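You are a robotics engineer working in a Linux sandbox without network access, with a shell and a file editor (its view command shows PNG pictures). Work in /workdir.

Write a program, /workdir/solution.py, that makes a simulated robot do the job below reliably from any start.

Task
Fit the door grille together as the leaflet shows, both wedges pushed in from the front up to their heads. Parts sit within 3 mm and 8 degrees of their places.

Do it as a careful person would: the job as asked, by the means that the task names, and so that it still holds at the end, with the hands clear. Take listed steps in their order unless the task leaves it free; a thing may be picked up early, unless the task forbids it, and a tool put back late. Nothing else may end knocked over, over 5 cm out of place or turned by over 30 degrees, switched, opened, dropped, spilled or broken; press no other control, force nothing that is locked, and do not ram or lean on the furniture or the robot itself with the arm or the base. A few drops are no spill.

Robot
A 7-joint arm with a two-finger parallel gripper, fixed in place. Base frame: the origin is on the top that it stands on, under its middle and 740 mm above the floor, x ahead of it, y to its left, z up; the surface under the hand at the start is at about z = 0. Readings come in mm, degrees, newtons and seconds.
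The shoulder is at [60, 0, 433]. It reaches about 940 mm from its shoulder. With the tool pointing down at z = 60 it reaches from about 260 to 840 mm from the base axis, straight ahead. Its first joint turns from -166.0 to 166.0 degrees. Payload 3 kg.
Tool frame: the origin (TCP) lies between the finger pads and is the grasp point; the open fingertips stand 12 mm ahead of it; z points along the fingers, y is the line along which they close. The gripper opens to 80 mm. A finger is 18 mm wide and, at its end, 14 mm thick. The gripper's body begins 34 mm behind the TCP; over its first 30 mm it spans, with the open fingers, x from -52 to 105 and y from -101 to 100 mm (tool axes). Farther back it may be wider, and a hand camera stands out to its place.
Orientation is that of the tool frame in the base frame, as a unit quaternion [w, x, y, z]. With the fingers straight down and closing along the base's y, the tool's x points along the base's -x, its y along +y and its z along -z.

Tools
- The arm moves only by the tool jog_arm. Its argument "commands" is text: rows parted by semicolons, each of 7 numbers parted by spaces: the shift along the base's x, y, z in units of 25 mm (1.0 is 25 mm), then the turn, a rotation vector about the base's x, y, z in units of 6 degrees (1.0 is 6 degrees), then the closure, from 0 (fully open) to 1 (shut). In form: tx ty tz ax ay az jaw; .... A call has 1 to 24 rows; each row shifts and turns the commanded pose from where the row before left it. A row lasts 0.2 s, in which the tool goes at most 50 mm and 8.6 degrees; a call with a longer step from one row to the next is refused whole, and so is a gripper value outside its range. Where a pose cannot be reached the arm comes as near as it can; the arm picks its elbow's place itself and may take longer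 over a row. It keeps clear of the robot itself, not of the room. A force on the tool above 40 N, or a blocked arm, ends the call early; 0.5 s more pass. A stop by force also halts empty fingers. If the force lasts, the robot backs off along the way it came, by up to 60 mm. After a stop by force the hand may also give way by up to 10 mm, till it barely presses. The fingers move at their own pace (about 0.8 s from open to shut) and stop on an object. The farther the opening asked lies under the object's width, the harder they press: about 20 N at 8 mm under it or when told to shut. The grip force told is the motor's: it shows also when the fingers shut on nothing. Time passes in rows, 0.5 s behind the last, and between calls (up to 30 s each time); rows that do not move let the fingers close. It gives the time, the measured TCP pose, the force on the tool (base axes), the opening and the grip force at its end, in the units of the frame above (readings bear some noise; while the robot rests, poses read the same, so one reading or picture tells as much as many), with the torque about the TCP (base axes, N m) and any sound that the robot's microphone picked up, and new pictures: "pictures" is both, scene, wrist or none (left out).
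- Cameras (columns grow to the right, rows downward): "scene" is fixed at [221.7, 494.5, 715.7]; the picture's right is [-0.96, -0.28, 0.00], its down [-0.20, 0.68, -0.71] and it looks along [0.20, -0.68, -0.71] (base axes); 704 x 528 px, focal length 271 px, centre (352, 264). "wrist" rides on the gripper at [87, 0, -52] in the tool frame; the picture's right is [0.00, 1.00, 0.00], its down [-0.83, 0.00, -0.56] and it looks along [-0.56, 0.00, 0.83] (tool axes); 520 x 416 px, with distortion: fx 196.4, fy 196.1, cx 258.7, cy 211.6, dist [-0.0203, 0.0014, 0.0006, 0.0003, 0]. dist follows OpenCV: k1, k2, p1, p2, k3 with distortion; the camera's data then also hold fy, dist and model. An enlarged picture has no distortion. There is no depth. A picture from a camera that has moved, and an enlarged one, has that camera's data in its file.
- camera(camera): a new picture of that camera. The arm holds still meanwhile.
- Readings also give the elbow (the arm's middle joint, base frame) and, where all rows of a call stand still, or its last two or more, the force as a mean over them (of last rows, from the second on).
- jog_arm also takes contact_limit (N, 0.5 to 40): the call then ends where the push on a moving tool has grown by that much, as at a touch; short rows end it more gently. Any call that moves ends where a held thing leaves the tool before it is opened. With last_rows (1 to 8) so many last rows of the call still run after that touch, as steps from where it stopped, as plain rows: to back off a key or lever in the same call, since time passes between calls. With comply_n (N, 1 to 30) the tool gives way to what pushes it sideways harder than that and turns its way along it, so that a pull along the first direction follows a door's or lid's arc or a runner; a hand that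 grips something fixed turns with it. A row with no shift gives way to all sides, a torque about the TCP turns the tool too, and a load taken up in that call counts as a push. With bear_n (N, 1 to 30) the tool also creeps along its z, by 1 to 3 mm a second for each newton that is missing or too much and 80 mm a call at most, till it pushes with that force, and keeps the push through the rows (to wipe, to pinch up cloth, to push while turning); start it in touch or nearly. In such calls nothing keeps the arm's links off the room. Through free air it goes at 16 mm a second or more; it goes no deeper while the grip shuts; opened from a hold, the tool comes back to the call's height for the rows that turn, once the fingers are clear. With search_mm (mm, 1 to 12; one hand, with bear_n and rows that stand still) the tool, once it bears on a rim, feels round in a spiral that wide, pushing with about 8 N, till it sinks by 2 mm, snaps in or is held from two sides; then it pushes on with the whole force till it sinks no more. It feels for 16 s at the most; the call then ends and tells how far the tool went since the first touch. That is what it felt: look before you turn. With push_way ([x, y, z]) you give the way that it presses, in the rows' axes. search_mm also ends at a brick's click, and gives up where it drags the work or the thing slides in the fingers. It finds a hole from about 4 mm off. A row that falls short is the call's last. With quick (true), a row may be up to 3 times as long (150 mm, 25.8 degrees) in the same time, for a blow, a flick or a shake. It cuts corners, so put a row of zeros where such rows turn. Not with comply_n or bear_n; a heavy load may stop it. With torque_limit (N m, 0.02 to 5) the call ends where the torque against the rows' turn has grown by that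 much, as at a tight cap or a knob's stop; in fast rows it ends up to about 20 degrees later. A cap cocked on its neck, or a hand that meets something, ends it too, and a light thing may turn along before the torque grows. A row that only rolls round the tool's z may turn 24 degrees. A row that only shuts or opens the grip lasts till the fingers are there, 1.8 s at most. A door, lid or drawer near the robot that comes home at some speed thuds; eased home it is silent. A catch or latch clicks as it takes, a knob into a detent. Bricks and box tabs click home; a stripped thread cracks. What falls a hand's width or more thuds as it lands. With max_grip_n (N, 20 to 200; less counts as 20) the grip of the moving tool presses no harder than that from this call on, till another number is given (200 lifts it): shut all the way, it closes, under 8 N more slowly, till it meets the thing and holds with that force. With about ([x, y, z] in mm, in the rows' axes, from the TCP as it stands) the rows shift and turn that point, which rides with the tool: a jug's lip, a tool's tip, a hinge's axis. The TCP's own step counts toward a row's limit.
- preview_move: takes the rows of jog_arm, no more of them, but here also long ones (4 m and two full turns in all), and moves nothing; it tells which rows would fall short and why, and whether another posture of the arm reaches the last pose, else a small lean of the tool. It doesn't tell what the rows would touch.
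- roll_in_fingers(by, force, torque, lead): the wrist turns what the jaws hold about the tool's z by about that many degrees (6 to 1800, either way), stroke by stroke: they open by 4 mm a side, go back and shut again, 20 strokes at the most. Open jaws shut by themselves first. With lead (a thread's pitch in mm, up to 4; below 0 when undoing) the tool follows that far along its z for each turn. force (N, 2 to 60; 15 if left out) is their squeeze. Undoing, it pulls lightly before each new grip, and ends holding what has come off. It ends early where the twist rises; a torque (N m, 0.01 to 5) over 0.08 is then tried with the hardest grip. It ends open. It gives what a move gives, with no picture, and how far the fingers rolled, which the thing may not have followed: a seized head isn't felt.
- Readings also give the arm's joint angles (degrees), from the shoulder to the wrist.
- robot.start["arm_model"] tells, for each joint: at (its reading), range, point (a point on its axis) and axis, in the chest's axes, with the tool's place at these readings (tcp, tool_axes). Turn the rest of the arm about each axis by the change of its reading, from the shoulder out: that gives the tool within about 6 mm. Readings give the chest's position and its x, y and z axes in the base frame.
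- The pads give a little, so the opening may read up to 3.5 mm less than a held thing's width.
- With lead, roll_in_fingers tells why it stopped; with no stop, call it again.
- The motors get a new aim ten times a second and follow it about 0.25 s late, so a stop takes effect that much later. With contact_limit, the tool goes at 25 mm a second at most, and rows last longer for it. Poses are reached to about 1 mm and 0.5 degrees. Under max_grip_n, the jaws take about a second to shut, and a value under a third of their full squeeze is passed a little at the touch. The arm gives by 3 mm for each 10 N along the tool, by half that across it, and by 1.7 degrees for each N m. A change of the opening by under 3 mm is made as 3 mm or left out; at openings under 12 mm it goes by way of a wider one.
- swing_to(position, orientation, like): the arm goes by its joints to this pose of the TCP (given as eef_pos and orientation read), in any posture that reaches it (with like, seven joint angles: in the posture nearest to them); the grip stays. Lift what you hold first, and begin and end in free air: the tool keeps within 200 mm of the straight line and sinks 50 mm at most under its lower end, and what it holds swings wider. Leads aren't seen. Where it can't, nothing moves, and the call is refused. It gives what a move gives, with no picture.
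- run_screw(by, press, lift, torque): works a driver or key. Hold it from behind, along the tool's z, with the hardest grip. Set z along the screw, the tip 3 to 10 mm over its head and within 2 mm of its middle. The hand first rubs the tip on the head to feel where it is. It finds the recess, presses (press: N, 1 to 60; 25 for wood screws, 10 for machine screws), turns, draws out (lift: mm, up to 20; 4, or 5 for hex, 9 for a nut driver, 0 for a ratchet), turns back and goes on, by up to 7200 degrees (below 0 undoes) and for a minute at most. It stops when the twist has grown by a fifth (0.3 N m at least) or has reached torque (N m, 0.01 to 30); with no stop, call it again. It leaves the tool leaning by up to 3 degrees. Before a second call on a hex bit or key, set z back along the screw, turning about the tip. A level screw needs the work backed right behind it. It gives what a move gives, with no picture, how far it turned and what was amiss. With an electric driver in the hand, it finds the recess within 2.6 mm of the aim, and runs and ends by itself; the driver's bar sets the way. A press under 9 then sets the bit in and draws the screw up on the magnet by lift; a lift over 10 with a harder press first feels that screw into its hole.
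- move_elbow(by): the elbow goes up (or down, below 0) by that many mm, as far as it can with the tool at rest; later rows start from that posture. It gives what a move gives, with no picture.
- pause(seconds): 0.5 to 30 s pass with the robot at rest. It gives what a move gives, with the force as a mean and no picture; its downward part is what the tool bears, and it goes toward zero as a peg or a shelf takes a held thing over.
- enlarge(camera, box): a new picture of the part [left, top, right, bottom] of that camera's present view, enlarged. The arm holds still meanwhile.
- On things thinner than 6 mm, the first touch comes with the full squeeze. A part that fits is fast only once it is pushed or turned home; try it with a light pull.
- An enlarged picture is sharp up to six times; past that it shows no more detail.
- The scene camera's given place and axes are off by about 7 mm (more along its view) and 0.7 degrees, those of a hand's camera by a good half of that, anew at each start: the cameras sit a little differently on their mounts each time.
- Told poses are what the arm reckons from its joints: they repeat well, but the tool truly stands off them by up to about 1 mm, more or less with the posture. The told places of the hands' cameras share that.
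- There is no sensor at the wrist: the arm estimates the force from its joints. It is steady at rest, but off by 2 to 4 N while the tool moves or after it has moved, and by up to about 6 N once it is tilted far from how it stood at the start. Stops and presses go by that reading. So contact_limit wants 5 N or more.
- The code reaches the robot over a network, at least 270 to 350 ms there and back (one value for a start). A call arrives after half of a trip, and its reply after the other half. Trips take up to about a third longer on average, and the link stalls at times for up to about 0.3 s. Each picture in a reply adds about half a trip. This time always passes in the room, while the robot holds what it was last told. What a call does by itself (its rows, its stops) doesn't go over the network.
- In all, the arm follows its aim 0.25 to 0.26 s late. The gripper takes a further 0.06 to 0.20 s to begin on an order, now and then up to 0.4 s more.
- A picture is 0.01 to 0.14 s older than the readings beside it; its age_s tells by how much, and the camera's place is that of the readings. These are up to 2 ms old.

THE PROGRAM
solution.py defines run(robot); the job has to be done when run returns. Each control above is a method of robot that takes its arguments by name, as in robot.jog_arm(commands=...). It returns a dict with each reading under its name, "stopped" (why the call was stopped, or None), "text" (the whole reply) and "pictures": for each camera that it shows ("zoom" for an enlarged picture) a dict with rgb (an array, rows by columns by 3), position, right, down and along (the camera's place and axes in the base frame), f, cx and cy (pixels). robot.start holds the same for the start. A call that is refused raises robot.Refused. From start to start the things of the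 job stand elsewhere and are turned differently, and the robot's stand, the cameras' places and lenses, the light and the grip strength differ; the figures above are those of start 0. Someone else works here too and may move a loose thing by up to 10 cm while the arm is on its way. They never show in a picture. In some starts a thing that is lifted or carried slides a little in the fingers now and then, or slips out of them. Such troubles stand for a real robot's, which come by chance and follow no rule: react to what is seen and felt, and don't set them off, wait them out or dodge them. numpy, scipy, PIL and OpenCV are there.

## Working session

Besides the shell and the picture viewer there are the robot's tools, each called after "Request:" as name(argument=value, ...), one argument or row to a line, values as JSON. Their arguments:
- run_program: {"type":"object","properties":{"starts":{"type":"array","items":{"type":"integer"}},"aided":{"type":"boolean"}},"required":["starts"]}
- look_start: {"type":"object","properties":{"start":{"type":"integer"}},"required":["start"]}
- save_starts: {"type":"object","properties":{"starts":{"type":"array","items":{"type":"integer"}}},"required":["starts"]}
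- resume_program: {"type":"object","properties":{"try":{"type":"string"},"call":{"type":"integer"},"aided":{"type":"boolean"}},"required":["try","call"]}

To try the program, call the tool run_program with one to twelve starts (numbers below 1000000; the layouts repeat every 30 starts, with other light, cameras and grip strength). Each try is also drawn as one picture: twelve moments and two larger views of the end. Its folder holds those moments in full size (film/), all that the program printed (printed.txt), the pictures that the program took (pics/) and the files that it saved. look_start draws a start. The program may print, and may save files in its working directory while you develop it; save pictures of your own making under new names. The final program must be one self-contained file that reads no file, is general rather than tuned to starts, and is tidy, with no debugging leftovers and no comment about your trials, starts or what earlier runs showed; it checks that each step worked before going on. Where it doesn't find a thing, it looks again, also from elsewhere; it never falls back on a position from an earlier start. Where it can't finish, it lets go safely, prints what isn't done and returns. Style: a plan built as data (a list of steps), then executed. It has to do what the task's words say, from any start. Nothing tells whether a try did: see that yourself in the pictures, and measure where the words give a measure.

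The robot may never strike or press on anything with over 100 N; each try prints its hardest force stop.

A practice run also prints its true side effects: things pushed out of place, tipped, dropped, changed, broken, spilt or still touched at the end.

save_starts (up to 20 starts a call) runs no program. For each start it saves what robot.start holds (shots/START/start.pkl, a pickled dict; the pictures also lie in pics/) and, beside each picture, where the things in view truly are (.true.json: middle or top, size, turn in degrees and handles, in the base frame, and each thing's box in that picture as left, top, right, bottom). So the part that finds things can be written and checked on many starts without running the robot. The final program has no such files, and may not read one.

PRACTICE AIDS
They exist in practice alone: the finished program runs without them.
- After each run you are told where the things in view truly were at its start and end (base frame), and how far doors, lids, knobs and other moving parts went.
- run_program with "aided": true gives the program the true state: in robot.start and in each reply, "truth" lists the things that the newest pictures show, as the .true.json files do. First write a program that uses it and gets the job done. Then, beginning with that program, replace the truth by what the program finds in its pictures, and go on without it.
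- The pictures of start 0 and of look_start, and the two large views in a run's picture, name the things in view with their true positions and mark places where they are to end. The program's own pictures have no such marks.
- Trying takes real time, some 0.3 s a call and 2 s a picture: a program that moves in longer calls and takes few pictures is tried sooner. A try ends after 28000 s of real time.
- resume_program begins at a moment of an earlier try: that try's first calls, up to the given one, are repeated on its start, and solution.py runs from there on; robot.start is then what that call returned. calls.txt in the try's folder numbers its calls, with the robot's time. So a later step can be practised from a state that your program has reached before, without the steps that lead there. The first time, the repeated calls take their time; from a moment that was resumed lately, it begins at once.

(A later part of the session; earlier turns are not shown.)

```bash
cd /workdir; cat src/g_kinds.py; cat src/e_arm.py
```

```text
# ---------------------------------------------------------------------------
# The kinds of parts, how to hold them, and the plan
# ---------------------------------------------------------------------------

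@dataclass(eq=False)
class Grip:
    """The tool's pose in a part's frame, before and after the closing fingers have turned the part their way.

    A grip with a landing of its own is a makeshift: it serves only to set the part down elsewhere."""
    pose: np.ndarray
    settled: np.ndarray
    width: float
    cost: float
    spare: float = 14.0         # room between the open fingers and the part, both sides together
    gape: float = 0.0           # more of it, to come over a part that lies askew
    landing: Rest = None

    @property
    def parting(self):
        return self.width + self.spare

    @property
    def opening(self):
        return self.parting + self.gape


def grips(pad, yaws, tilts, width, cost=0.0, axes=np.eye(4), skew=np.eye(4), backs=(0,), **how):
    """Grips with the pads' middle at a point or some way back from it.

    In the axes given they close level at these yaws, tilted about the closing line."""
    ways = [(axes @ turn(Z, yaw) @ turn(Y, tilt) @ DOWN @ shift(z=-3.5 - back), cost + abs(tilt) / 20 + back / 3)
            for yaw, tilt, back in product(yaws, tilts, backs)]
    return [Grip(shift(*pad) @ skew @ way, shift(*pad) @ way, width, total, **how) for way, total in ways]


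@dataclass(eq=False)
class Kind:
    """rests: the usual ways to be found; fallen: the ways to lie after a fall."""
    name: str
    shape: Shape
    rests: list
    fallen: list = ()
    grips: list = ()
    turns: tuple = (0,)         # turns about its own z that suit its seat
    entries: tuple = ()         # shifts off its seat at which it is checked on its way in
    push: float = 10.0          # newtons to press it home with
    rise: float = 8.0           # how far it has to be lifted to come clear of what it rests on
    approach: float = 55.0      # how far the hand comes and goes along its fingers
    drop: float = 0.0           # how far it slides down to its seat by itself
    shoulders: float = 0.0      # how far over its seat it has to pass the shoulders of the posts
    spin: float = 0.05          # how far it may turn in its seat, where that shows
    laid: Rest = None           # how it is set down on the table
    leaning: list = ()          # ways for a long part to rest with one end on something
    lookalikes: list = ()       # poses, in its own frame, in which it looks much the same

    @property
    def long(self):
        return bool(self.leaning)

    def backed(self, tool):
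        return tool @ shift(z=-self.approach)


ROUND = range(0, 360, 15)


def picket_kind(name, shape, turns, lying, **how):
    holds = (grips((0, 0, 156.5), ROUND, [0, *both_ways(10, 20, 30)], 10, spare=16)
             + grips((0, 0, 114), ROUND, both_ways(45, 60, 75, 90), 10, 2, backs=(3, 5.5, 8)))
    standing = Rest(shape, 0, lean=0.6)
    leaning = [*(Rest(shape, 360, turn(Y, lying + a), lean=3) for a in both_ways(7, 16, 25)),
               *(Rest(shape, 360, turn(Y, a), lean=5) for a in (10, 20, 32, 48))]
    fallen = [Rest(shape, 360, turn(Y, lying), lean=0.6), standing]
    return Kind(name, shape, [Rest(shape, 0, height=8, lean=0.6)], fallen, holds, turns, [Z * 105, Z * 28], rise=38,
                laid=standing, leaning=leaning, **how)


def gape(length, width, degrees):
    """How much wider a rectangle gets when it is turned from lying along the pads."""
    return length * abs(math.sin(math.radians(degrees))) + width * (math.cos(math.radians(degrees)) - 1)


def rail_kind(name, shape, width, hover, **how):
    """A rail that leans turns on edge in the fingers; it is then stood on the table and pushed over."""
    flat = Rest(shape, 180)
    holds = (grips((0, 0, 7.5), (0, 180), [0], width, spare=12) + grips((0, 0, 9.8), (0, 180), [0], width, 1, spare=12)
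             + grips((0, 0, 13), (0, 180), both_ways(10), width, 2, spare=12))
    for side in (1, -1):
        landing = flat.tipped(X, -89 * side)
        for skew, x, (y, spare) in product(range(0, 79, 6), (0, 45, -45), ((0, 12), (2.5, 9), (-2.5, 9))):
            holds += grips((x, 0, RAIL / 2), (0, 180), [0], RAIL, 3 + abs(x) / 15 + abs(y), turn(X, 90 * side),
                           turn(X, -skew * side) @ shift(z=y), (1,), spare=spare, gape=gape(width, RAIL, skew),
                           landing=landing)
    rests = [Rest(shape, 180, height=12), Rest(shape, 360, turn(X, 40), lean=5)]
    return Kind(name, shape, rests, [flat, Rest(shape, 180, turn(X, 90))], holds, (0, 180),
                [Z * (hover + 16), Z * hover], rise=15, laid=flat,
                leaning=[Rest(shape, 360, turn(Y, a), lean=3) for a in (4, 10)], **how)


def wedge_kind():
    upright, holds = Rest(WEDGE, 360), []
    for yaw, cost in ((90, 2), (270, 0)):
        holds += (grips((0, -17.5, 10.5), [yaw], [0], 12, cost)
                  + grips((0, -19.5, 14), [yaw], both_ways(15, 30, 45), 12, cost))
        for skew in range(-30, 31, 6):
            how = {"skew": turn(Z, skew), "landing": upright}
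            holds += grips((0, -15, 14.5), [yaw], [0, *both_ways(30, 40, 45, 50)], 12, 2 + abs(skew) / 10,
                           spare=12, gape=gape(20, 12, skew), **how)
            for y in (8, 15):
                holds += grips((0, y, 13.6), [yaw], both_ways(36, 42, 48), 14, 6 + abs(skew) / 10, **how)
        for skew in range(-15, 16, 5):
            holds += grips((0, 0, 13.6), [yaw + 90], [0, *both_ways(30, 40, 48)], 50, 4 + abs(skew) / 4,
                           skew=turn(Z, skew), spare=12, landing=upright)
    sides = {side: Rest(WEDGE, 360, turn(Y, -90 * side)) for side in (1, -1)}
    for side, yaw in product((1, -1), (0, 180)):
        camera_low = (side > 0) == (yaw == 0)
        holds += grips((7.2 * side, 0, 4.5), [yaw], [66 if camera_low else -40], 50, 3, spare=10,
                       landing=upright.tipped(Y, -14 * side, 8))
    holds += grips((0, -15, 7.5), (90, 270), [180], 12, 3, spare=12, landing=sides[1].tipped(Y, -89))
    holds += grips((0, -13.5, 8), (0, 180), [0], 12, 3, turn(X, 90) @ turn(Y, 180) @ turn(Z, 90), spare=12,
                   landing=sides[1].tipped(X, 89))
    fallen = [*sides.values(), Rest(WEDGE, 360, turn(Y, 180)), Rest(WEDGE, 360, turn(X, 90))]
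    return Kind("brass wedge", WEDGE, [upright], fallen, holds, (0,),
                [np.array([0, -42, 22]), np.array([0, -36, 1.5])], push=14, approach=30, laid=upright)


def ring_kind():
    """A ring that lies flat is taken by its wall, with one finger inside. One that stands on its rim is laid flat."""
    rolls = [shift(z=25.8) @ turn(Y, roll) @ shift(z=-25.8) for roll in both_ways(*np.arange(26.5, 180, 26.5))]
    holds = (grips((0, 0, 43.5), (0, 180), [0, *both_ways(6)], 8.2, spare=16)
             + grips((0, 0, 46), (0, 180), both_ways(11, 16), 8.2, 1, spare=16))
    for side, bearing in product((1, -1), (0, *both_ways(15, 30))):
        wall = shift(z=25.8) @ turn(Y, bearing) @ shift(0, -5.6 * side, 14.9) @ turn(X, 90 * side)
        holds += grips(np.zeros(3), (0, 180), [0], 7.5, 3 + abs(bearing) / 15, wall, spare=8)
    for roll in rolls[2:]:
        holds += grips(apply(roll, (0, 0, 44)), (0, 180), [0, *both_ways(15)], 8.2, 3, turn(twist(roll)[3:]), spare=16,
                       landing=Rest(RING, 360, turn(X, 90) @ inv(roll)).tipped(X, -89))
    fallen = [Rest(RING, 360, turn(X, 90), lean=0.6), Rest(RING, 360, turn(Y, 53), lean=2)]
    return Kind("copper ring", RING, [Rest(RING, 180, height=7, lean=0.6)], fallen, holds, (0, 180), [Z * 84, Z * 13],
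                rise=24, lookalikes=rolls)


def finial_kind(name, shape, lying):
    upright = Rest(shape, 0)
    holds = (grips((0, 0, 10.5), ROUND, [0], 19) + grips((0, 0, 13.8), ROUND, both_ways(12, 22, 32, 45), 19)
             + grips((0, 0, 11), ROUND, both_ways(45, 60, 75, 90), 19, 1, backs=(1, 3.5, 6))
             + grips((0, 0, 34), ROUND, [0, *both_ways(*range(14, 68, 7))], 21.6, 4, landing=upright))
    return Kind(name, shape, [upright], [Rest(shape, 360, turn(Y, lying), lean=0.6)], holds, ROUND, [Z * 40, Z * 21],
                laid=upright)


TWISTED_PICKET = picket_kind("twisted picket", TWISTED, (0, 90, 180, 270), 90, spin=20,
                             lookalikes=[turn(Z, yaw) for yaw in (45, *both_ways(11, 22, 33))])
BEADED_PICKET = picket_kind("beaded picket", BEADED, ROUND, 93.6)
SLOTTED_RAIL = rail_kind("slotted rail", SLOTTED, 24, POST_TOP - LEDGE + 5, drop=35, shoulders=SHOULDER - LEDGE)
CAP_RAIL = rail_kind("cap rail", CAP, 28, POST_TOP - SHOULDER + 5, push=15)
BALL_FINIAL = finial_kind("ball finial", BALL, 87.6)
BUD_FINIAL = finial_kind("bud finial", BUD, 90)
COPPER_RING = ring_kind()
BRASS_WEDGE = wedge_kind()
KINDS = {kind.name: kind for kind in (TWISTED_PICKET, BEADED_PICKET, SLOTTED_RAIL, CAP_RAIL, COPPER_RING, BRASS_WEDGE,
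                                      BALL_FINIAL, BUD_FINIAL)}

GRILLE_FRAME = Kind("frame", FRAME, [Rest(FRAME, 180)])
LEAFLET_STAND = Kind("leaflet", LEAFLET, [Rest(LEAFLET, 360)])
HOLDERS = [Kind("picket rack", RACK, [Rest(RACK, 180)]), Kind("ring tray", TRAY, [Rest(TRAY, 180)]),
           Kind("rail rest", REST, [Rest(REST, 180)])]


@dataclass(eq=False)
class Step:
    """One part goes to a seat, given in the frame of the thing that takes it.

    review lists the kinds of parts to look over once more afterwards."""
    what: str
    kind: Kind
    onto: Kind
    seat: tuple
    review: tuple = ()

    def seat_among(self, things):
        return next(thing for thing in things if thing.name == self.onto.name).pose @ shift(*self.seat)


TOP = SHOULDER + RAIL
PLAN = [
    Step("left twisted picket", TWISTED_PICKET, GRILLE_FRAME, (-PITCH, 0, BAR - 22)),
    Step("right twisted picket", TWISTED_PICKET, GRILLE_FRAME, (PITCH, 0, BAR - 22)),
    Step("beaded picket", BEADED_PICKET, GRILLE_FRAME, (0, 0, BAR - 22)),
    Step("slotted rail", SLOTTED_RAIL, GRILLE_FRAME, (0, 0, LEDGE)),
    Step("first ring", COPPER_RING, SLOTTED_RAIL, (-1.5 * PITCH, 0, 1)),
    Step("second ring", COPPER_RING, SLOTTED_RAIL, (-0.5 * PITCH, 0, 1)),
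    Step("third ring", COPPER_RING, SLOTTED_RAIL, (0.5 * PITCH, 0, 1)),
    Step("fourth ring", COPPER_RING, SLOTTED_RAIL, (1.5 * PITCH, 0, 1), review=(SLOTTED_RAIL, COPPER_RING)),
    Step("cap rail", CAP_RAIL, GRILLE_FRAME, (0, 0, SHOULDER)),
    Step("left wedge", BRASS_WEDGE, GRILLE_FRAME, (-POST, 1.35, TOP)),
    Step("right wedge", BRASS_WEDGE, GRILLE_FRAME, (POST, 1.35, TOP)),
    Step("left ball finial", BALL_FINIAL, GRILLE_FRAME, (-PITCH, 0, TOP)),
    Step("right ball finial", BALL_FINIAL, GRILLE_FRAME, (PITCH, 0, TOP)),
    Step("bud finial", BUD_FINIAL, GRILLE_FRAME, (0, 0, TOP), review=(CAP_RAIL, BRASS_WEDGE, BALL_FINIAL, BUD_FINIAL)),
]


# ---------------------------------------------------------------------------
# Moving the arm and taking pictures
# ---------------------------------------------------------------------------

EMPTY = 2.0                                 # an opening under which the fingers hold nothing


class Setback(Exception):
    """A move or a check went wrong; the step has to be looked at anew."""


class Slip(Setback):
    def __init__(self):
        super().__init__("it has left the fingers")


class Blocked(Setback):
    def __init__(self):
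        super().__init__("the arm was stopped on its way")


class Arm:
    """The robot's calls in terms of poses. aim is the commanded pose, pose the measured one."""

    def __init__(self, robot):
        self.robot, self.chain = robot, Chain(robot.start)
        self.mount = Mount((4, 4, 4, 0.5, 0.5, 0.5))
        self.opening = 80.0
        self.note(robot.start)
        self.aim = self.pose
        self.lens = View(robot.start["pictures"]["wrist"], self.mount)
        self.camera_readings = [twist(inv(self.pose) @ self.lens.told)]

    @property
    def camera(self):
        """The wrist camera's told place in the tool frame."""
        return untwist(np.median(self.camera_readings, 0))

    @property
    def span(self):
        """How far the fingers stand apart."""
        return max(self.opening, self.width)

    @property
    def lag(self):
        """Where the aim lies as seen from the measured pose; it stays about the same while the arm goes on."""
        return inv(self.pose) @ self.aim

    def note(self, reply):
        """Takes over a reply's readings; tells whether the call ran to its end."""
        self.pose = shift(*reply["eef_pos"])
        self.pose[:3, :3] = Rotation.from_quat(np.roll(reply["orientation"], -1)).as_matrix()
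        self.joints, self.width = np.array(reply["joint angles"], float), reply["grip_width"]
        self.force = np.array(reply["ft_force"], float)
        if reply["stopped"]:
            self.aim = self.pose
            if "left the tool" in reply["stopped"]:
                raise Slip()
        return not reply["stopped"]

    def rows(self, steps):
        return ";".join(" ".join(f"{v:.5f}" for v in (*step[:3] / 25, *step[3:] / 6, 1 - self.opening / 80))
                        for step in steps)

    def jog(self, steps, **options):
        return all(self.note(self.robot.jog_arm(commands=self.rows(steps[i:i + 24]), pictures="none", **options))
                   for i in range(0, len(steps), 24))

    def line(self, *goals, pace=25.0, **options):
        """Goes straight from pose to pose, pace mm a row; tells whether it got there unhindered."""
        steps = []
        for goal in goals:
            count = max(1, math.ceil((apart(self.aim, goal) / (pace, 5)).max()))
            steps += [way_between(self.aim, goal) / count] * count
            self.aim = goal
        return self.jog(steps, **options)

    def wipe(self, way, force):
        """Goes a level way while bearing down with a force."""
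        self.line(shift(*way) @ self.aim, pace=max(4, np.linalg.norm(way) / 23), bear_n=force, push_way=[0, 0, -1],
                  contact_limit=2 * force)
        self.aim = self.pose

    def reaches(self, *goals):
        """Whether the robot itself expects to get through these poses."""
        steps = [way_between(a, b) for a, b in pairwise([self.aim, *goals])]
        return "fall short" not in self.robot.preview_move(commands=self.rows(steps))["text"]

    def swing(self, last):
        """Goes by the joints to a posture, or along the same way by short straight lines."""
        goal = self.chain.forward(last)[0]
        quaternion = np.roll(Rotation.from_matrix(goal[:3, :3]).as_quat(), 1)
        try:
            reply = self.robot.swing_to(position=goal[:3, 3].tolist(), orientation=quaternion.tolist(),
                                        like=last.tolist())
        except self.robot.Refused:
            postures = np.linspace(self.joints, last, 2 + int(np.abs(last - self.joints).max() / 10))
            return self.line(*(self.chain.forward(joints)[0] for joints in postures[1:]))
        self.aim = goal
        return self.note(reply)

    def jaws(self, opening):
        if opening != self.opening:
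            self.opening = float(opening)
            self.jog([np.zeros(6)])

    def wait(self):
        self.note(self.robot.pause(seconds=1.5))

    def view(self, points=None):
        """A picture from the wrist, enlarged to the part that shows these points if that gains anything."""
        box = None
        if points is not None:
            self.lens.told = self.pose @ self.camera
            box = self.lens.box_around(points)
        reply = self.robot.camera(camera="wrist") if box is None else self.robot.enlarge(camera="wrist", box=box)
        view = View(reply["pictures"]["wrist" if box is None else "zoom"], self.mount)
        self.camera_readings.append(twist(inv(self.pose) @ view.told))
        self.pose = view.told @ inv(self.camera)
        view.hand = [Thing("hand", hand_shape(self.width), self.pose)]
        return view

    def pad_views(self):
        """Pictures of the open finger tips, with the camera placed in the tool frame."""
        views = [self.view(apply(self.pose, piece.corners * (2, 1, 2))) for piece in PADS.pieces]
        for view in views:
            view.told, view.hand = self.camera, []
        return views

    def facing(self, point, distance, yaw, tilt):
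        """The tool pose from which the wrist camera looks at a point."""
        pose = turn(Z, yaw) @ turn(Y, tilt) @ DOWN
        return shift(*(point - apply(pose @ self.camera, Z * distance))) @ pose
```

```bash
cd /workdir; cat src/h_bench.py
```

```text
# ---------------------------------------------------------------------------
# The bench: what stands where, and how to get about between it all
# ---------------------------------------------------------------------------

PLAIN, CLEAR, SURE, LIKELY = 0.5, 0.4, 0.28, 0.18   # verdicts on a find
REACH = 880
CLIMBS = 30                                 # how many steps the search for a way into free air may try


def details(thing):
    """Groups of points that are worth a picture each: the whole of a short part, the ends of a long one."""
    size = np.ptp(thing.shape.bounds, axis=0)
    cube = np.array(list(product((-1, 1), repeat=3)))
    if size.max() < 100:
        return [apply(thing.pose, thing.shape.middle + cube * (size / 2 + 14))]
    end = (size == size.max()) * (size / 2 - 12)
    return [apply(thing.pose, thing.shape.middle + sign * end + cube * 30) for sign in (1, -1)]


def awkwardness(places):
    """What it costs to work at places that lie close to the robot or far from it."""
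    return ((np.linalg.norm(places, axis=-1) - 540) / 160) ** 4


class Bench:
    def __init__(self, arm):
        self.arm = arm
        self.things = [Thing("stand", STAND, np.eye(4))]
        self.loose = []                     # those of the things that are parts still to be fitted
        self.examined = Counter()           # how many closer looks in a row have found a loose part where it is
        self.verdicts = {}                  # and how well the last of them bore it out
        self.bearings = cycle((90, 60, 120, 20, 160))   # from which those looks are taken
        self.phantoms = []                  # sightings that a closer look did not bear out
        self.hunches = []                   # parts as they would stand after slipping back, or into their seats
        self.held = None                    # the part in the fingers, in the tool frame
        self.base = np.eye(4)               # the table under the frame, with -y to the front
        self.body = Thing("body", BODY, np.eye(4))
        self.planes = [(0, 0, 1, -280)]     # until the bench is known, the hand stays high
        self.cells = np.mgrid[-REACH:REACH + 1:10, -REACH:REACH + 1:10, 0:1].T[0].astype(float)
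        self.votes = np.zeros(self.cells.shape[:2])     # pictures that show bare table in a cell, less those that don't
        self.bare = self.votes > 0

    def named(self, name):
        return [thing for thing in self.things if thing.name == name]

    def without(self, *left_out):
        return [thing for thing in self.things if thing not in left_out]

    def add_loose(self, part):
        self.things.append(part)
        self.loose.append(part)

    def forget(self, thing):
        self.things, self.loose = self.without(thing), [part for part in self.loose if part is not thing]

    def room(self, things=None):
        clouds = [thing.cloud for thing in (self.things if things is None else things)]
        return Room(self.arm.chain, np.concatenate(clouds), self.planes)

    def wary_room(self):
        return self.room([*self.things, self.body])

    # -- getting about --

    def steps_from(self, pose):
        """Poses a short step away: first the usual ways up, then ways round an obstacle."""
        out = unit((pose[:3, 3] - self.arm.chain.points[0]) * (1, 1, 0))
        side, here = np.cross(Z, out), shift(*pose[:3, 3])
        yield from (shift(*45 * unit(way)) @ pose for way in (Z, -pose[:3, 2], Z + out, Z - out))
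        yield from (shift(*30 * way) @ pose for way in both_ways(out, side))
        for axis in both_ways(out, side, Z):
            yield shift(z=25) @ here @ turn(axis, 10) @ inv(here) @ pose

    def climbs(self, room, wary, pose, joints=None):
        """Ways from a pose out into free air, each with the posture at its end."""
        arm = self.arm
        least = np.minimum(Room.LEAST, room.gaps(pose, arm.span, self.held) - 0.5)
        most = 10 + room.toll([pose], arm.span, self.held, least, joints)
        ways, seen = [(0.0, [pose], arm.chain.solve(pose) if joints is None else joints)], set()
        for _ in range(CLIMBS):
            if not ways:
                return
            _, way, joints = ways.pop()
            if joints is not None and wary.swing_is_free(joints, joints, arm.span, self.held):
                yield way, joints
            for step in self.steps_from(way[-1]):
                key = tuple(np.round(twist(inv(pose) @ step) / (20, 20, 20, 8, 8, 8)))
                toll = math.inf if key in seen else room.toll([way[-1], step][joints is None:], arm.span, self.held,
                                                              least, joints)
                if toll < most and (after := arm.chain.solve(step, joints)) is not None:
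                    seen.add(key)
                    tight = (30 - np.r_[wary.gaps(step, arm.span, self.held), wary.links_gap(after)]).clip(0).sum()
                    ways.append((toll / 4 + tight / 25 + abs(450 - step[2, 3]) / 40 + len(way) / 3
                                 + max(after[3] - 145, 0) / 15, [*way, step], after))
            ways.sort(key=lambda entry: -entry[0])

    def detour(self, first, last):
        """A posture half way between two others, with the tool high over the front of the frame; None if none."""
        pose = self.arm.chain.forward((first + last) / 2)[0]
        pose[:3, 3] = apply(self.base, (0, -60, 450))
        return self.arm.chain.solve(pose, (first + last) / 2)

    def route(self, goal):
        """A way up, the postures to swing through and a way down to a goal; None if there is none."""
        arm, room = self.arm, self.room()
        if room.toll([goal], arm.span, self.held) == math.inf:
            return None
        if ((apart(arm.aim, goal) < (120, 20)).all()
                and room.toll([arm.aim, goal], arm.span, self.held, np.full(3, 8), arm.joints) < 3):
            return [goal], [], []
        wary, ups, downs = self.wary_room(), [], []
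        for up, down in zip_longest(self.climbs(room, wary, arm.aim, arm.joints), self.climbs(room, wary, goal)):
            ups, downs = ups + [up] * bool(up), downs + [down] * bool(down)
            ends = [pair for pair in product(ups, downs) if pair[0] is up or pair[1] is down]
            routes = [(rise[1:], [first, last], sink[-2::-1]) for (rise, first), (sink, last) in ends]
            routes.sort(key=lambda route: len(route[0]) + len(route[2]))
            routes += [(rise, [first, via, last], sink) for rise, (first, last), sink in routes[-1:]
                       if len(ups + downs) > 5 and (via := self.detour(first, last)) is not None]
            for route in routes:
                if all(wary.swing_is_free(*pair, arm.span, self.held) for pair in pairwise(route[1])):
                    return route
        return None

    def glide(self, poses):
        """Goes straight from pose to pose, feeling its way where room is scarce; tells whether it got there."""
        arm, room = self.arm, self.room()
        gaps = [room.gaps(pose, arm.span, self.held).min()
                for a, b in pairwise([arm.aim, *poses]) for pose in between(a, b, 12)]
        return arm.line(*poses, **({"pace": 5, "contact_limit": 12} if min(gaps, default=40) < 6 else {}))

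    def way_out(self):
        """The poses that lead from where the hand is into free air; None if it is hemmed in."""
        ways = self.climbs(self.room(), self.wary_room(), self.arm.aim, self.arm.joints)
        return next((way[1:] for way, _ in ways), None)

    def back_out(self):
        """Feels a little way back along the fingers and upward."""
        self.arm.line(shift(z=15) @ self.arm.aim @ shift(z=-20), pace=4, contact_limit=10)

    def travel(self, goal):
        """Goes to a pose; tells whether there was a way. The route is made anew if the arm's posture drifts off it."""
        arm = self.arm
        for _ in range(8):
            route = self.route(goal)
            if route is None:
                if self.way_out() is not None:
                    break
                self.back_out()
                continue
            up, postures, down = route
            went = self.glide(up)
            if went and postures:
                if not self.wary_room().swing_is_free(arm.joints, postures[1], arm.span, self.held, 4):
                    continue
                went = all(arm.swing(joints) for joints in postures[1:]) and self.glide(down)
            if not went:
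                raise Blocked()
            return True
        return False

    def get_clear(self):
        for _ in range(4):
            if (way := self.way_out()) is not None:
                self.glide(way)
                return
            self.back_out()

    # -- looking --

    def look_at(self, points, bearing=90.0, slant=25.0, distance=420.0, screens=None):
        """A picture of some points, as nearly as can be along a bearing (90: from the front) and a slant.

        It is taken past some things that may screen them, by default the tall ones."""
        screens = screens or self.named("stand") + self.named("leaflet")
        arm, middle = self.arm, (points.min(0) + points.max(0)) / 2
        sight = apply(turn(Z, yaw_of(self.base) + bearing) @ turn(Y, -slant), -Z)
        poses = [arm.facing(middle, distance + more, yaw_of(self.base) + yaw, tilt)
                 for yaw in range(0, 360, 45) for tilt in (-6, 9, 22, 34, 48, 62) for more in (0, 90)]
        room, costs = self.wary_room(), []
        for pose in poses:
            arm.lens.told = pose @ arm.camera
            blocked = arm.lens.hidden(points[::1 + len(points) // 40] + Z, screens)
            costs.append(angle(arm.lens.told[:3, 2], sight) + 0.3 * angle(pose[:3, 2], -Z) + 60 * blocked.mean()
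                         + np.linalg.norm(arm.lens.told[:3, 3] - middle) / 12)
        for k in np.argsort(costs)[:60]:
            if room.toll([poses[k]], arm.span, self.held) < 1 and self.travel(poses[k]):
                break
        return arm.view(points)

    def close_up(self, part, bearing, slant):
        view = self.look_at(part.corners, bearing, slant, 270, self.without(part))
        view.scenery = list(self.things)
        return view

    def pictures(self, thing):
        """Pictures of a thing from where the hand is."""
        views = [self.arm.view(points) for points in details(thing)]
        for view in views:
            view.scenery = [*self.things, thing]
        return views

    def note_bare_table(self, view):
        """Keeps track of where the table top is bare: all in one piece, round the frame and before the robot."""
        at = view.index(self.cells)
        self.votes += view.unexplained(self.things)[at] * np.sign(view.paints[TABLE][at] - 0.4)
        frame = self.base[:3, 3]
        off_frame = np.linalg.norm(self.cells - frame, axis=2)
        bare = ((self.votes > 0) & (np.linalg.norm(self.cells, axis=2) < REACH) & (self.cells @ unit(frame) > 60)
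                & (off_frame < 560))
        for plane in self.planes[1:]:
            bare &= self.cells @ plane[:3] + plane[3] > 0
        pieces = ndimage.label(ndimage.binary_opening(bare, iterations=1))[0]
        near = pieces[off_frame < 250]
        self.bare = np.isin(pieces, near[near > 0])

    def on_table(self, points):
        """Which points lie over the table top, as far as its extent is known."""
        sides = ConvexHull(self.cells[self.bare, :2]).equations if self.bare.any() else np.zeros((1, 3))
        return (points[..., :2] @ sides[:, :2].T + sides[:, 2]).max(-1) < 10

    def places(self, centre, radius, step):
        """Points of the table top around a centre."""
        places = grid(centre * (1, 1, 0), radius, step)
        return places[self.on_table(places)]

    def shelves(self, places):
        """The points above these places that lie on level tops of things."""
        for thing in self.things:
            for piece in thing.shape.pieces:
                corners = apply(thing.pose, piece.corners)
                top = corners[corners[:, 2] > corners[:, 2].max() - 0.8]
                if len(top) == 4 and np.ptp(top, axis=0).max() > 60:
                    sides = ConvexHull(top[:, :2]).equations
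                    yield places[(places[:, :2] @ sides[:, :2].T + sides[:, 2]).max(1) < 0] + Z * top[0, 2]

    def spots(self, part, rest):
        """Places on free table for a resting part, well apart from each other and each with a cost, best first."""
        covered = cKDTree(np.r_[self.cells[~self.bare, :2], self.room(self.without(part)).cloud[:, :2]])
        places = self.places(self.base[:3, 3], 500, 20)
        places = places[awkwardness(places) < 2.5]
        far = np.linalg.norm(places - part.middle, axis=1) / 400 + awkwardness(places)
        footprint, spots = apply(rest.pose, part.shape.cloud[::5]), []
        for yaw in range(0, 360, 15):
            turned = turn(Z, yaw_of(self.base) + yaw)
            clear = covered.query((places[:, None] + apply(turned, footprint))[..., :2])[0].min(1, initial=60)
            costs = np.where(clear > 10, (60 - clear) / 15 + far, np.inf)
            while costs.min() < np.inf:
                place = places[costs.argmin()]
                spots.append((costs.min(), shift(*place) @ turned))
                costs[np.linalg.norm(places - place, axis=1) < 65] = np.inf
        return sorted(spots, key=lambda spot: spot[0])

    def free_run(self, part, way, most):
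        """How far a part can slide one way before it meets something."""
        skin = part.shape.skin[::1 + len(part.shape.skin) // 200]
        lengths = np.arange(6, most + 9, 6)
        points = apply(part.pose, skin[:, 0] - 2 * skin[:, 1]) + lengths[:, None, None] * way
        blocked = np.zeros(len(lengths), bool)
        for thing in self.without(part):
            local = apply(inv(thing.pose), points)
            near = ((local > thing.shape.bounds[0]) & (local < thing.shape.bounds[1])).all(2)
            blocked[np.nonzero(near)[0][thing.shape.contains(local[near])]] = True
        return lengths[blocked].min(initial=most + 6) - 6

    def sightings(self, kind, views, centre, radius, count, fallen):
        """Things of a kind that these pictures may show, each with its score. Fallen ones may lie on or lean on others."""
        rough = []

        def consider(thing, weight, reach):
            showing = [view for view in views if support(view, thing, self.things)[2] > 0.3]
            if showing and not any(overlaps(thing, other) for other in self.things + self.phantoms):
                weight *= exposure(thing, showing, self.things) if fallen else 1
                rough.append((weight * settle(thing, showing, self.things, reach), weight, thing, showing))

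        for hunch in self.hunches:
            if hunch.name == kind.name and np.linalg.norm((hunch.middle - centre)[:2]) < radius:
                consider(replace(hunch), 1, 4)
        for rest in (*kind.rests, *((*kind.fallen, *kind.leaning) if fallen else ())):
            if fallen and sum(entry[0] > PLAIN for entry in rough) >= count and rest in kind.leaning:
                break
            places = self.places(centre, radius, rest.step)
            if fallen and not rest.height and rest not in kind.leaning:
                places = np.concatenate([places, *self.shelves(places)])
            for k, (paint, place) in enumerate(proposals(views, self.things, rest, places, yaw_of(self.base))):
                if k >= (2 * count + 3 if sum(entry[0] > SURE for entry in rough) >= count else 16 if fallen else 24):
                    break
                consider(rest.thing(kind.name, place), min(paint, 1) ** 0.5, 1.6 * rest.step)
        rough.sort(key=lambda entry: -entry[0])
        for score, weight, thing, showing in rough[:count + 2]:
            if score > 0.05:
                score = settle(thing, showing, self.things, 1.5, hops_on_table(thing))
                if fallen and showing[1:]:
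                    score = loosen(thing, showing, self.things, score)
                    score = tell_apart(thing, showing, self.things, score, kind.lookalikes)
                yield weight * score, thing

    def find(self, wanted, views, centre, radius, least, fallen=False):
        """Adds to the things the best sightings of the kinds listed, one for each entry; returns them."""
        sightings = [(score, kind, thing) for kind in dict.fromkeys(wanted)
                     for score, thing in self.sightings(kind, views, centre, radius, wanted.count(kind), fallen)]
        wanted, found = list(wanted), []
        for score, kind, thing in sorted(sightings, key=lambda sighting: -sighting[0]):
            share = 0.2 if thing.pose[2, 2] > 0.95 else 0.07        # upright parts reach into their holders
            if score > least and kind in wanted and not any(
                    overlaps(thing, other, share) or overlaps(other, thing) for other in self.things):
                wanted.remove(kind)
                self.things.append(thing)
                found.append(thing)
                self.loose += [thing] * (kind.name in KINDS)
        return found

    def missing(self, wanted):
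        """Those of the kinds listed for which no loose part is known."""
        return list((Counter(wanted) - Counter(KINDS[part.name] for part in self.loose)).elements())

    def find_parts(self, wanted, views, centre, radius, fallen):
        """Finds missing parts, the long ones before those that could be taken for a piece of them.

        Returns those that need a closer look."""
        doubtful = []
        for long, least in product((True, False), (SURE, (SURE + LIKELY) / 2, LIKELY)[::1 + fallen]):
            kinds = [kind for kind in self.missing(wanted) if kind.long == long]
            found = self.find(kinds, views, centre, radius, least, fallen)
            doubtful += found if fallen or least < SURE else []
        return doubtful

    def confirm(self, part):
        """Fits a loose part to new pictures; tells whether it is there. If in doubt, it is examined.

        Closer looks are trusted where these pictures don't show the part, or where two of them agree."""
        trial, looks = replace(part), self.examined[part]
        score = settle(trial, self.pictures(part), self.without(part), 4, hops_on_table(part))
        if score > (LIKELY if looks else CLEAR):
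            part.pose = trial.pose
        elif looks < (2 if score else 1):
            self.examine(part)
            return False
        return True

    def examine(self, part):
        """Measures a loose part anew from two sides, however it lies, or forgets it if it isn't there."""
        bearing = next(self.bearings)
        views = [self.close_up(part, bearing + aside, 35) for aside in (-45, 45)]
        self.forget(part)
        for found in self.find([KINDS[part.name]], views, part.middle, 35, LIKELY, True):
            self.examined[found] = 1 + self.examined[part] * (np.linalg.norm(found.middle - part.middle) < 3)
            others = self.without(found)
            self.verdicts[found] = (verdict(found, views, others) or 0.0) * exposure(found, views, others)
            return
        self.phantoms.append(part)

    def search(self, wanted, patches, bearings, views, fallen):
        """Adds pictures of some patches of the table to the views, and finds missing parts on those patches."""
        for bearing, patch in product(bearings, patches):
            views.append(self.look_at(patch, bearing, 28))
            self.note_bare_table(views[-1])
        corners = np.concatenate(patches)
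        centre, radius = corners.mean(0), np.linalg.norm(corners - corners.mean(0), axis=1).max()
        doubtful = self.find_parts(wanted, views, centre, radius, fallen)
        if not fallen:
            self.find(HOLDERS, views, centre, radius, 0.08)
        for part in doubtful:
            self.examine(part)

    def restock(self, wanted, near):
        """Looks from ever new sides for missing parts: around a point first, then all over the table.

        A find that is not plain is kept in mind, and counts only when more looks have shown nothing better."""
        around = [apply(shift(*near[:2]) @ turn(Z, yaw_of(self.base)), rect(330, 330, 0))]
        views, known, maybes, self.phantoms = [], list(self.loose), [], []
        for patches, bearings, least in ((around, (50, 130), 0.45), (around, (230, 310), 0.45),
                                         (self.patches(), (45,), CLEAR), (self.patches(), (135,), SURE),
                                         (around, (0, 180), SURE), (self.patches(), (270,), 0)):
            if not self.missing(wanted):
                break
            self.search(wanted, patches, bearings, views, True)
            for part in [part for part in self.loose if part not in known]:
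                self.forget(part)
                self.phantoms.append(part)
                maybes.append(part)
            for part in sorted(maybes, key=self.verdicts.get, reverse=True):
                if self.verdicts[part] > least and KINDS[part.name] in self.missing(wanted):
                    maybes.remove(part)
                    known.append(part)
                    self.add_loose(part)
        self.phantoms = []

    # -- getting to know the bench --

    def find_frame(self, aside):
        arm = self.arm
        shoulder = arm.chain.points[0] * (1, 1, 0)
        above = shift(*shoulder) @ turn(Z, yaw_of(np.c_[arm.pose[:3, 3] - shoulder])) @ shift(380, 0, 520)
        for yaw, tilt in ((0, 15), (50, 5), (-50, 5), (0, -15)):
            self.travel(above @ turn(Z, yaw + aside) @ turn(Y, tilt) @ DOWN)
            picture = arm.view()
            for colour in commonest_colours(picture, grid(arm.pose[:3, 3] * (0.7, 0.7, 0), 350, 12)):
                arm.mount.table_colour = colour
                for frame in self.find([GRILLE_FRAME], [copy(picture)], np.zeros(3), REACH - 150, 0.22):
                    beside = [np.linspace((-170, y, 0), (170, y, 0), 40) for y in both_ways(46, 56)]
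                    arm.mount.table_colour = commonest_colours(picture, apply(frame.pose, np.concatenate(beside)))[0]
                    return frame, picture
        raise Setback("the frame of the grille is not to be seen")

    def calibrate(self, frame, views, pad_views):
        """Measures the frame and the wrist camera's mount together, from pictures of several sides.

        The finger tips then tell where the camera sits, and the frame how it is turned."""
        mount, rough, trials = self.arm.mount, frame.pose, []
        for x, y in product((0, 9, -9), repeat=2):
            frame.pose, mount.pose = shift(*rough[:2, 3]) @ turn(Z, yaw_of(rough)) @ shift(x, y), np.eye(4)
            frame.slack, mount.slack = (10, 10, 0, 0, 0, 3), (0.5, 0.5, 0.5, 0.05, 0.05, 0.05)
            fit([frame], views, mounts=[mount], reaches=np.repeat((14, 12, 10, 8, 6, 4), 2), spacing=8)
            frame.slack, mount.slack = (10, 10, 0, 0, 0, 3), (4, 4, 4, 0.5, 0.5, 0.5)
            fit([frame], views, mounts=[mount], reaches=(4, 3, 2, 2, 1.5, 1, 1, 0.7, 0.7))
            trials.append((min(support(view, frame, [])[0] for view in views), frame.pose, mount.pose))
        score, frame.pose, mount.pose = max(trials, key=lambda trial: trial[0])
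        if score < 0.3:
            raise Setback("the frame could not be measured")
        mount.pivot, mount.slack = inv(self.arm.camera @ mount.pose), (1, 1, 1, 0, 0, 0)
        fit([Thing("pads", PADS, np.eye(4))], pad_views, mounts=[mount], reaches=(2.5, 2, 1.5, 1, 0.7, 0.5, 0.5))
        mount.slack = (0, 0, 0, 0.3, 0.3, 0.3)
        fit([frame], views, mounts=[mount], reaches=(3, 2, 1.5, 1.5, 1, 1, 1))
        self.base = frame.pose

    def find_front(self, frame):
        """Finds the leaflet, which stands behind the grille, and turns the frame's axes to suit."""
        views = []
        for bearing in (0, 180, 90, 270):
            views.append(self.look_at(grid(self.base[:3, 3], 480, 60), bearing, 10, 520))
            for leaflet in self.find([LEAFLET_STAND], views, self.base[:3, 3], 450, 0.22):
                if (leaflet.middle - frame.middle) @ self.base[:3, 1] < 0:
                    frame.pose, self.base = frame.pose @ turn(Z, 180), self.base @ turn(Z, 180)
                views.append(self.look_at(grid(leaflet.middle, 380, 60), 90, 30, 480))
                self.forget(leaflet)
                if not self.find([LEAFLET_STAND], views, leaflet.middle, 250, 0.22):
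                    self.things.append(leaflet)
                back = self.base[:3, 1]
                self.planes = [(0, 0, 1, 0), np.r_[-back, (self.things[-1].corners @ back).max() + 20]]
                return views
        raise Setback("the leaflet is not to be seen")

    def patches(self):
        """Squares that cover the table within reach, in rows along the grille."""
        local = apply(inv(self.base), self.cells[self.bare])
        square = np.floor(local[:, :2] / 280 + (0.5, 0.9)).astype(int)
        keys, counts = np.unique(square, axis=0, return_counts=True)
        keys = sorted(keys[counts > 90], key=lambda key: (key[1], key[0] * (-1) ** abs(key[1])))
        return [apply(self.base @ shift(*(key - (0, 0.4)) * 280), rect(330, 330, 0)) for key in keys]

    def explore(self, wanted, aside):
        """Finds everything on the bench. All looks at the frame are taken some degrees aside."""
        frame, overview = self.find_frame(aside)
        self.base = frame.pose
        views, pad_views = [], []
        for bearing, slant in ((0, 30), (90, 20), (180, 25), (270, 25)):
            views.append(self.look_at(frame.corners, bearing + aside, slant, 340))
            pad_views += self.arm.pad_views()
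        self.calibrate(frame, views, pad_views)
        for view in (overview, *self.find_front(frame)):
            self.note_bare_table(view)
        self.search(wanted, self.patches(), (90,), views, False)
```

```bash
cd /workdir; cat src/j_job.py
```

```text
# ---------------------------------------------------------------------------
# The job
# ---------------------------------------------------------------------------

TRIES = 8                                   # setbacks that a step may have
MOVES = 20                                  # moves that a step may take
NUDGES = ((0, 0), (0, 0), *both_ways(*np.array([(1.5, 0), (0, 1.5), (3, 0), (4.5, 0)])))   # along and across the view
BEARING = 12                                # newtons with which a part is dragged
ARRIVED, SEATED = 5.0, 2.5                  # millimetres from its seat at which a part is let go, and is passed
MISSED = -3.3                               # a part that goes this far past its seat has met nothing
AS_TAKEN = (0.2, 0.1, 0.02, 0.1, 0.15, 0.1)     # slack of a part in the fingers: along the pads, across them and up
SLIDING, SWINGING = (0.4, 0.1, 1, 0.1, 0.2, 0.1), (0.7, 0.1, 1, 0.1, 1, 0.1)    # of a short part and of a long one
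SLIDES = [shift(*way) for way in (*both_ways(3 * X, 3 * Z, 8 * Z), -15 * Z)]
SWINGS = [*SLIDES, *(turn(Y, degrees) for degrees in both_ways(8, 16, 26))]
SIDES = ((90, 55), (60, 45), (120, 45), (270, 35))  # bearings and slants from which the grille is looked over


class Job:
    def __init__(self, robot):
        self.arm = Arm(robot)
        self.bench = Bench(self.arm)
        self.fitted = {}                    # the part that each step has put in its seat
        self.barred = []                    # tool poses that have turned out to be of no use
        self.move = None                    # the move under way
        self.setbacks = Counter()           # how often each step has gone wrong

    def to_do(self):
        return [step for step in PLAN if step not in self.fitted]

    def choose(self):
        """The next move. If there is none, the parts in question are measured anew."""
        steps = self.to_do()
        for odd in (False, True):
            if move := Planner(self.bench, steps, self.barred, odd).next_move():
                return move
        self.barred.clear()
        for part in [part for part in self.bench.loose if part.name == steps[0].kind.name]:
            self.bench.examine(part)
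        raise Setback("there is no way to take it")

    # -- taking and leaving --

    @property
    def kind(self):
        return KINDS[self.move.part.name]

    @property
    def carried(self):
        """The part in the fingers, in the base frame."""
        return replace(self.bench.held, pose=self.arm.pose @ self.bench.held.pose)

    def approach(self, tool, start):
        """Goes to where the way to a tool pose starts; that pose is barred if the arm doesn't get there."""
        with suppress(Blocked):
            if self.bench.travel(start):
                return
        self.barred.append(tool)
        raise Setback("there is no free way")

    def grasp(self, part):
        """Comes in along the fingers and closes them on a part. They may touch down a little early."""
        arm, grip, short = self.arm, self.move.grip, 0.0
        tool = part.pose @ grip.pose
        aim = tool @ arm.lag
        if not (arm.line(self.kind.backed(aim), aim @ shift(z=-18), pace=5, contact_limit=10)
                and arm.line(aim, pace=2, contact_limit=10)):
            short = max(1 - (inv(tool) @ arm.pose)[2, 3], 1)
            if short > 3.5:
                self.barred.append(tool)
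                self.bench.examined.clear()
                arm.line(self.kind.backed(tool), pace=10)
                raise Setback("the fingers met something")
            arm.line(tool @ shift(z=-short))
        arm.jaws(0)
        if not (EMPTY if grip.landing else grip.width - 4) < arm.width < grip.width + grip.gape + 2.5:
            self.barred.append(tool)
            self.bench.examined.clear()
            self.let_go(grip.opening)
            raise Setback("the fingers did not close on it")
        self.bench.forget(part)
        self.bench.held = Thing(part.name, part.shape, shift(z=short) @ inv(grip.settled), AS_TAKEN,
                                grip.settled @ inv(tool) @ shift(*tool[:3, 3]) @ turn(Z, yaw_of(tool @ turn(Z, 90)) - 90))

    def reach_for(self, move):
        """Brings the fingers before a part and makes sure of its place; returns the tool pose to go on to."""
        arm, part, self.move = self.arm, move.part, move
        arm.jaws(min(arm.opening, move.grip.opening))
        tool = part.pose @ move.grip.pose
        self.approach(tool, self.kind.backed(tool))
        arm.jaws(move.grip.opening)
        expected = part.pose
        if not self.bench.confirm(part) or (apart(part.pose, expected) > (5, 10)).any():
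            raise Setback("it is no longer where it was")
        return part.pose @ move.grip.pose

    def drag(self, move):
        """Bears on a part with the shut finger tips and draws it along, then looks where it has got to."""
        arm, bench = self.arm, self.bench
        way = (move.goal - move.part.pose)[:3, 3]
        tool = self.reach_for(move)
        self.barred.append(tool)
        arm.line(tool @ shift(z=-12), pace=5, contact_limit=10)
        arm.line(shift(z=-6) @ tool, pace=1.5, contact_limit=6)
        arm.wipe(way, BEARING)
        arm.line(shift(z=15) @ arm.aim, pace=5)
        bench.forget(move.part)
        bench.add_loose(move.laid)
        bench.examine(move.laid)

    def take(self, move):
        arm, part, tool = self.arm, move.part, self.reach_for(move)
        way_out = [shift(z=self.kind.rise) @ tool]
        if move.laid is None and half_in(part, move.goal):
            way_out = [move.goal @ shift(*self.kind.entries[-1]) @ move.grip.pose]
        if not arm.reaches(self.kind.backed(tool), tool, *way_out):
            self.barred.append(tool)
            raise Setback("the arm does not reach it that way")
        self.bench.hunches += [part, *(Thing(part.name, part.shape, move.goal @ shift(*share * self.kind.entries[-1]),
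                                             (2, 2, 4, 1, 1, 3)) for share in (0, 0.4, 0.8) if not move.laid)]
        self.grasp(part)
        if not arm.line(*way_out, pace=5, contact_limit=20):
            self.barred.append(tool)
            arm.line(tool, pace=2, contact_limit=10)
            self.let_go(move.grip.opening)
            raise Setback("it did not come up")

    def let_go(self, opening, sweep=None):
        """Opens the fingers and draws them back. With a sweep, their tips first push the part over."""
        arm, self.bench.held = self.arm, None
        arm.jaws(min(max(opening, arm.width + 8), 80))
        if sweep is not None:
            arm.line(shift(z=12) @ arm.aim, shift(*sweep + 12 * Z) @ arm.aim, pace=4, contact_limit=10)
        arm.line(self.kind.backed(arm.aim), pace=10)

    def sight(self, base=None):
        """Measures how the part sits in the fingers and, in the same pictures, the thing that takes it."""
        if self.arm.width < EMPTY:
            raise Slip()
        views, bases = self.bench.pictures(self.carried), [base] if base else []
        slack, hops = (SWINGING, SWINGS) if self.kind.long else (SLIDING, SLIDES)
        part, slid = self.carried, replace(self.carried, slack=slack)
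        others = [thing for thing in self.bench.things if base is None or thing.name != base.name]
        if verdict(part, views, [*others, *bases]) is None:
            fit(bases, views, [*others, part], reaches=(2, 1.5, 1, 0.7, 0.5, 0.5))
            return
        fit([part, *bases], views, others)
        score = verdict(part, views, [*others, *bases]) or 0.0
        slid_score = settle(slid, views, [*others, *bases], 3, hops)
        if max(score, slid_score) < LIKELY:
            raise Setback("it does not sit in the fingers as it should")
        if slid_score > 1.15 * score + 0.03:
            part = slid
        self.bench.held.pose = inv(self.arm.pose) @ part.pose

    def set_down(self, goal, part, blind):
        """Brings the part in the fingers to a pose on the bench, from which it settles as the part given."""
        arm, bench, above = self.arm, self.bench, shift(z=self.kind.rise)
        self.approach(goal @ self.move.grip.settled, above @ goal @ inv(bench.held.pose))
        if not blind:
            self.sight()
        tool = goal @ inv(bench.held.pose) @ arm.lag
        arm.line(above @ tool, shift(z=-2) @ tool, pace=2, contact_limit=8)
        fall = (part.middle - apply(goal, part.shape.middle)) * (1, 1, 0)
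        self.let_go(self.move.grip.parting, 20 * unit(fall) if np.linalg.norm(fall) > 12 else None)
        bench.add_loose(part)
        if not bench.confirm(part):
            raise Setback("it did not stay where it was set down")

    def lay_down(self):
        """Lowers whatever is in the fingers onto free table, or else where it is, and lets go."""
        arm, bench = self.arm, self.bench
        hang = np.linalg.norm(bench.held.corners, axis=1).max()
        spots = bench.spots(self.carried, self.kind.fallen[0])
        with suppress(Setback):
            any(bench.travel(place @ shift(z=hang + 20) @ DOWN) for _, place in spots[:24:3])
        arm.line(shift(z=15 - arm.aim[2, 3]) @ arm.aim, pace=3, contact_limit=8)
        self.let_go(arm.width + 14)

    def unload(self):
        """Frees the hand: puts the part back where it was taken, or else down on the table."""
        self.arm.wait()
        if self.arm.width < EMPTY:
            self.bench.held = None
        if self.bench.held and not self.move.grip.landing and not half_in(self.move.part, self.move.goal):
            with suppress(Setback):
                self.set_down(self.move.part.pose, self.move.part, False)
            self.arm.wait()
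        if self.bench.held and self.arm.width >= EMPTY:
            self.lay_down()
        self.bench.held = None

    # -- fitting --

    def feel_for_middle(self, base, in_base):
        """Touches the posts with a rail from the front and from behind, and corrects the frame's place by that."""
        arm, aim, seat, touches = self.arm, self.arm.aim, base.pose @ in_base, []
        for way in both_ways(6 * seat[:3, 1]):
            arm.line(shift(*way) @ aim, pace=1.5, contact_limit=10)
            touches.append(twist(inv(seat) @ self.carried.pose))
        base.pose = seat @ untwist(np.mean(touches, 0) * (0, 1, 0, 0, 0, 1)) @ inv(in_base)

    def press_home(self, kind, base, in_base):
        """Takes the part in the fingers down its way in, with new aims until it has reached its seat."""
        arm, lag, out = self.arm, np.eye(4), unit(kind.entries[-1])

        def go(*offsets, pace=2.0, force=kind.push):
            tools = [base.pose @ in_base @ shift(*offset) @ inv(self.bench.held.pose) @ lag for offset in offsets]
            return arm.line(*tools, pace=pace, contact_limit=force)

        def clears_shoulders():
            self.feel_for_middle(base, in_base)
            go(Z * (kind.shoulders + 4), Z * (kind.shoulders - 5), pace=1.5)
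            self.sight()
            return angle(self.carried.pose[:3, 2], Z) < 1.5

        for offset in kind.entries:
            if not go(offset, pace=5):
                raise Setback("it met something on its way in")
            self.sight(base)
            lag = arm.lag
            go(offset)
        for along, across in NUDGES:
            sideways = unit(np.cross(out, self.bench.held.pose[:3, :3].T @ arm.camera[:3, 2]))
            aside = along * np.cross(sideways, out) + across * sideways
            if not kind.shoulders:
                go(kind.entries[-1] + aside, aside - 4 * out)
            elif go(kind.entries[-1] + aside, Z * (kind.shoulders + 4) + aside) and clears_shoulders():
                go(Z * kind.drop)
            if arm.width < EMPTY:
                raise Slip()
            if MISSED < twist(inv(base.pose @ in_base @ shift(z=kind.drop)) @ self.carried.pose)[:3] @ out < ARRIVED:
                return
            if not go(kind.entries[-1], pace=5, force=20):
                return
            self.sight(base)
        raise Setback("it did not go into its seat")

    def insert(self, step):
        """Brings the part in the fingers to its seat. One that slips out on its way in may still have got there."""
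        bench, goal = self.bench, self.move.goal
        base = replace(bench.named(step.onto.name)[0], slack=(1.5, 1.5, 0.03, 0.02, 0.02, 0.3), pivot=np.eye(4))
        in_base = inv(base.pose) @ goal
        self.approach(goal @ shift(z=step.kind.drop) @ self.move.grip.pose,
                      goal @ shift(*step.kind.entries[0]) @ inv(bench.held.pose))
        with suppress(Slip):
            self.press_home(step.kind, base, in_base)
        self.let_go(self.move.grip.parting)
        self.fitted[step] = Thing(step.kind.name, step.kind.shape, goal)
        bench.things.append(self.fitted[step])
        correction = base.pose @ in_base @ inv(goal)
        borne = [part for other, part in self.fitted.items() if step.onto in (GRILLE_FRAME, other.onto)]
        for thing in (*bench.named(step.onto.name), *borne):
            thing.pose = correction @ thing.pose

    # -- checking --

    def look_over(self, step, views):
        """A fitted part as these pictures show it, in its seat or part way out; None if they don't show it."""
        part, out = self.fitted[step], unit(step.kind.entries[-1])
        slack = (*(0.2 + 2 * np.abs(out)), 0.05, 0.05, step.kind.spin)
        offsets = [*(shift(*k * out) for k in (0, 5, 10, 16, 24)), *step.kind.lookalikes]
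        trials = [replace(part, pose=part.pose @ offset, slack=slack, pivot=inv(offset)) for offset in offsets]
        scores = [settle(trial, views, self.bench.without(part), 2) for trial in trials]
        best = np.argmax(np.multiply(scores, [1.3, 1, 1, 1, 1, *[1.15] * len(step.kind.lookalikes)]))
        return trials[best] if settle(trials[best], views, self.bench.without(part), 1.5) > SURE else None

    def inspect(self, step, views):
        """Makes sure that a part is in its seat, looking from other sides where there is doubt.

        One that is not counts as loose again."""
        part, sightings = self.fitted[step], []
        askew = 6 if self.setbacks[step] < TRIES - 3 else 20
        for side in (None, *SIDES):
            seen = self.look_over(step, [self.bench.close_up(part, *side)] if side else views)
            if seen and apart(part.pose, seen.pose)[1] < askew and (
                    twist(inv(part.pose) @ seen.pose)[:3] @ unit(step.kind.entries[-1]) < SEATED):
                return
            sightings += [seen] if seen and side else []
            if len(sightings) > 1:
                break
        self.bench.forget(self.fitted.pop(step))
        if sightings:
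            self.bench.add_loose(sightings[-1])
        raise Setback(f"the {step.what} is not in its seat")

    def review(self, kinds):
        """Looks over all fitted parts of some kinds."""
        steps = [step for step in self.fitted if step.kind in kinds]
        corners = np.concatenate([self.fitted[step].corners for step in steps])
        views = [self.bench.look_at(corners, *side, 260) for side in SIDES[1:3]]
        for step in steps:
            self.inspect(step, views)

    # -- the steps --

    def explore(self):
        """Gets to know the bench, from other sides if it fails."""
        for aside in (0, 35, -35):
            self.bench = Bench(self.arm)
            try:
                self.bench.explore([step.kind for step in PLAN], aside)
                return
            except Setback as setback:
                print(f"looking round: {setback}")
        raise Setback("the bench could not be made out")

    def advance(self, step):
        """Makes one move towards a step's end, and checks it."""
        near, wanted = self.arm.pose[:3, 3] if self.move else self.bench.base[:3, 3], self.to_do()
        if self.bench.held:
            self.unload()
        self.bench.restock([later.kind for later in wanted], near)
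        if self.bench.missing([step.kind]):
            self.setbacks[step] += TRIES // 2
            raise Setback("it is not to be found")
        move = self.choose()
        if not move.grip.width:
            self.drag(move)
        elif move.laid:
            self.take(move)
            self.set_down(move.goal, move.laid, bool(move.grip.landing))
        else:
            self.take(move)
            self.insert(step)
            self.inspect(step, self.bench.pictures(self.fitted[step]))
            if step.review:
                self.review(step.review)

    def carry_out(self):
        """Works through the plan in its order; a part found out of its seat comes up again."""
        moves, setbacks = Counter(), self.setbacks
        while steps := self.to_do():
            step = steps[0]
            if moves[step] >= MOVES or setbacks[step] >= TRIES:
                raise Setback(f"the {step.what} could not be fitted")
            moves[step] += 1
            try:
                self.advance(step)
            except (Setback, self.arm.robot.Refused) as setback:
                print(f"{step.what}: {setback}")
                setbacks[step] += 1

    def withdraw(self):
        """Leaves the hand empty and in free air."""
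        with suppress(Setback):
            if self.bench.held:
                self.unload()
        with suppress(Setback):
            self.bench.get_clear()

    def run(self):
        try:
            self.explore()
            self.carry_out()
        except (Setback, self.arm.robot.Refused) as reason:
            print(f"Stopped: {reason}")
        self.withdraw()
        left = [step.what for step in self.to_do()]
        print(f"Not fitted: {', '.join(left)}." if left else "The grille is together.")


def run(robot):
    Job(robot).run()
```

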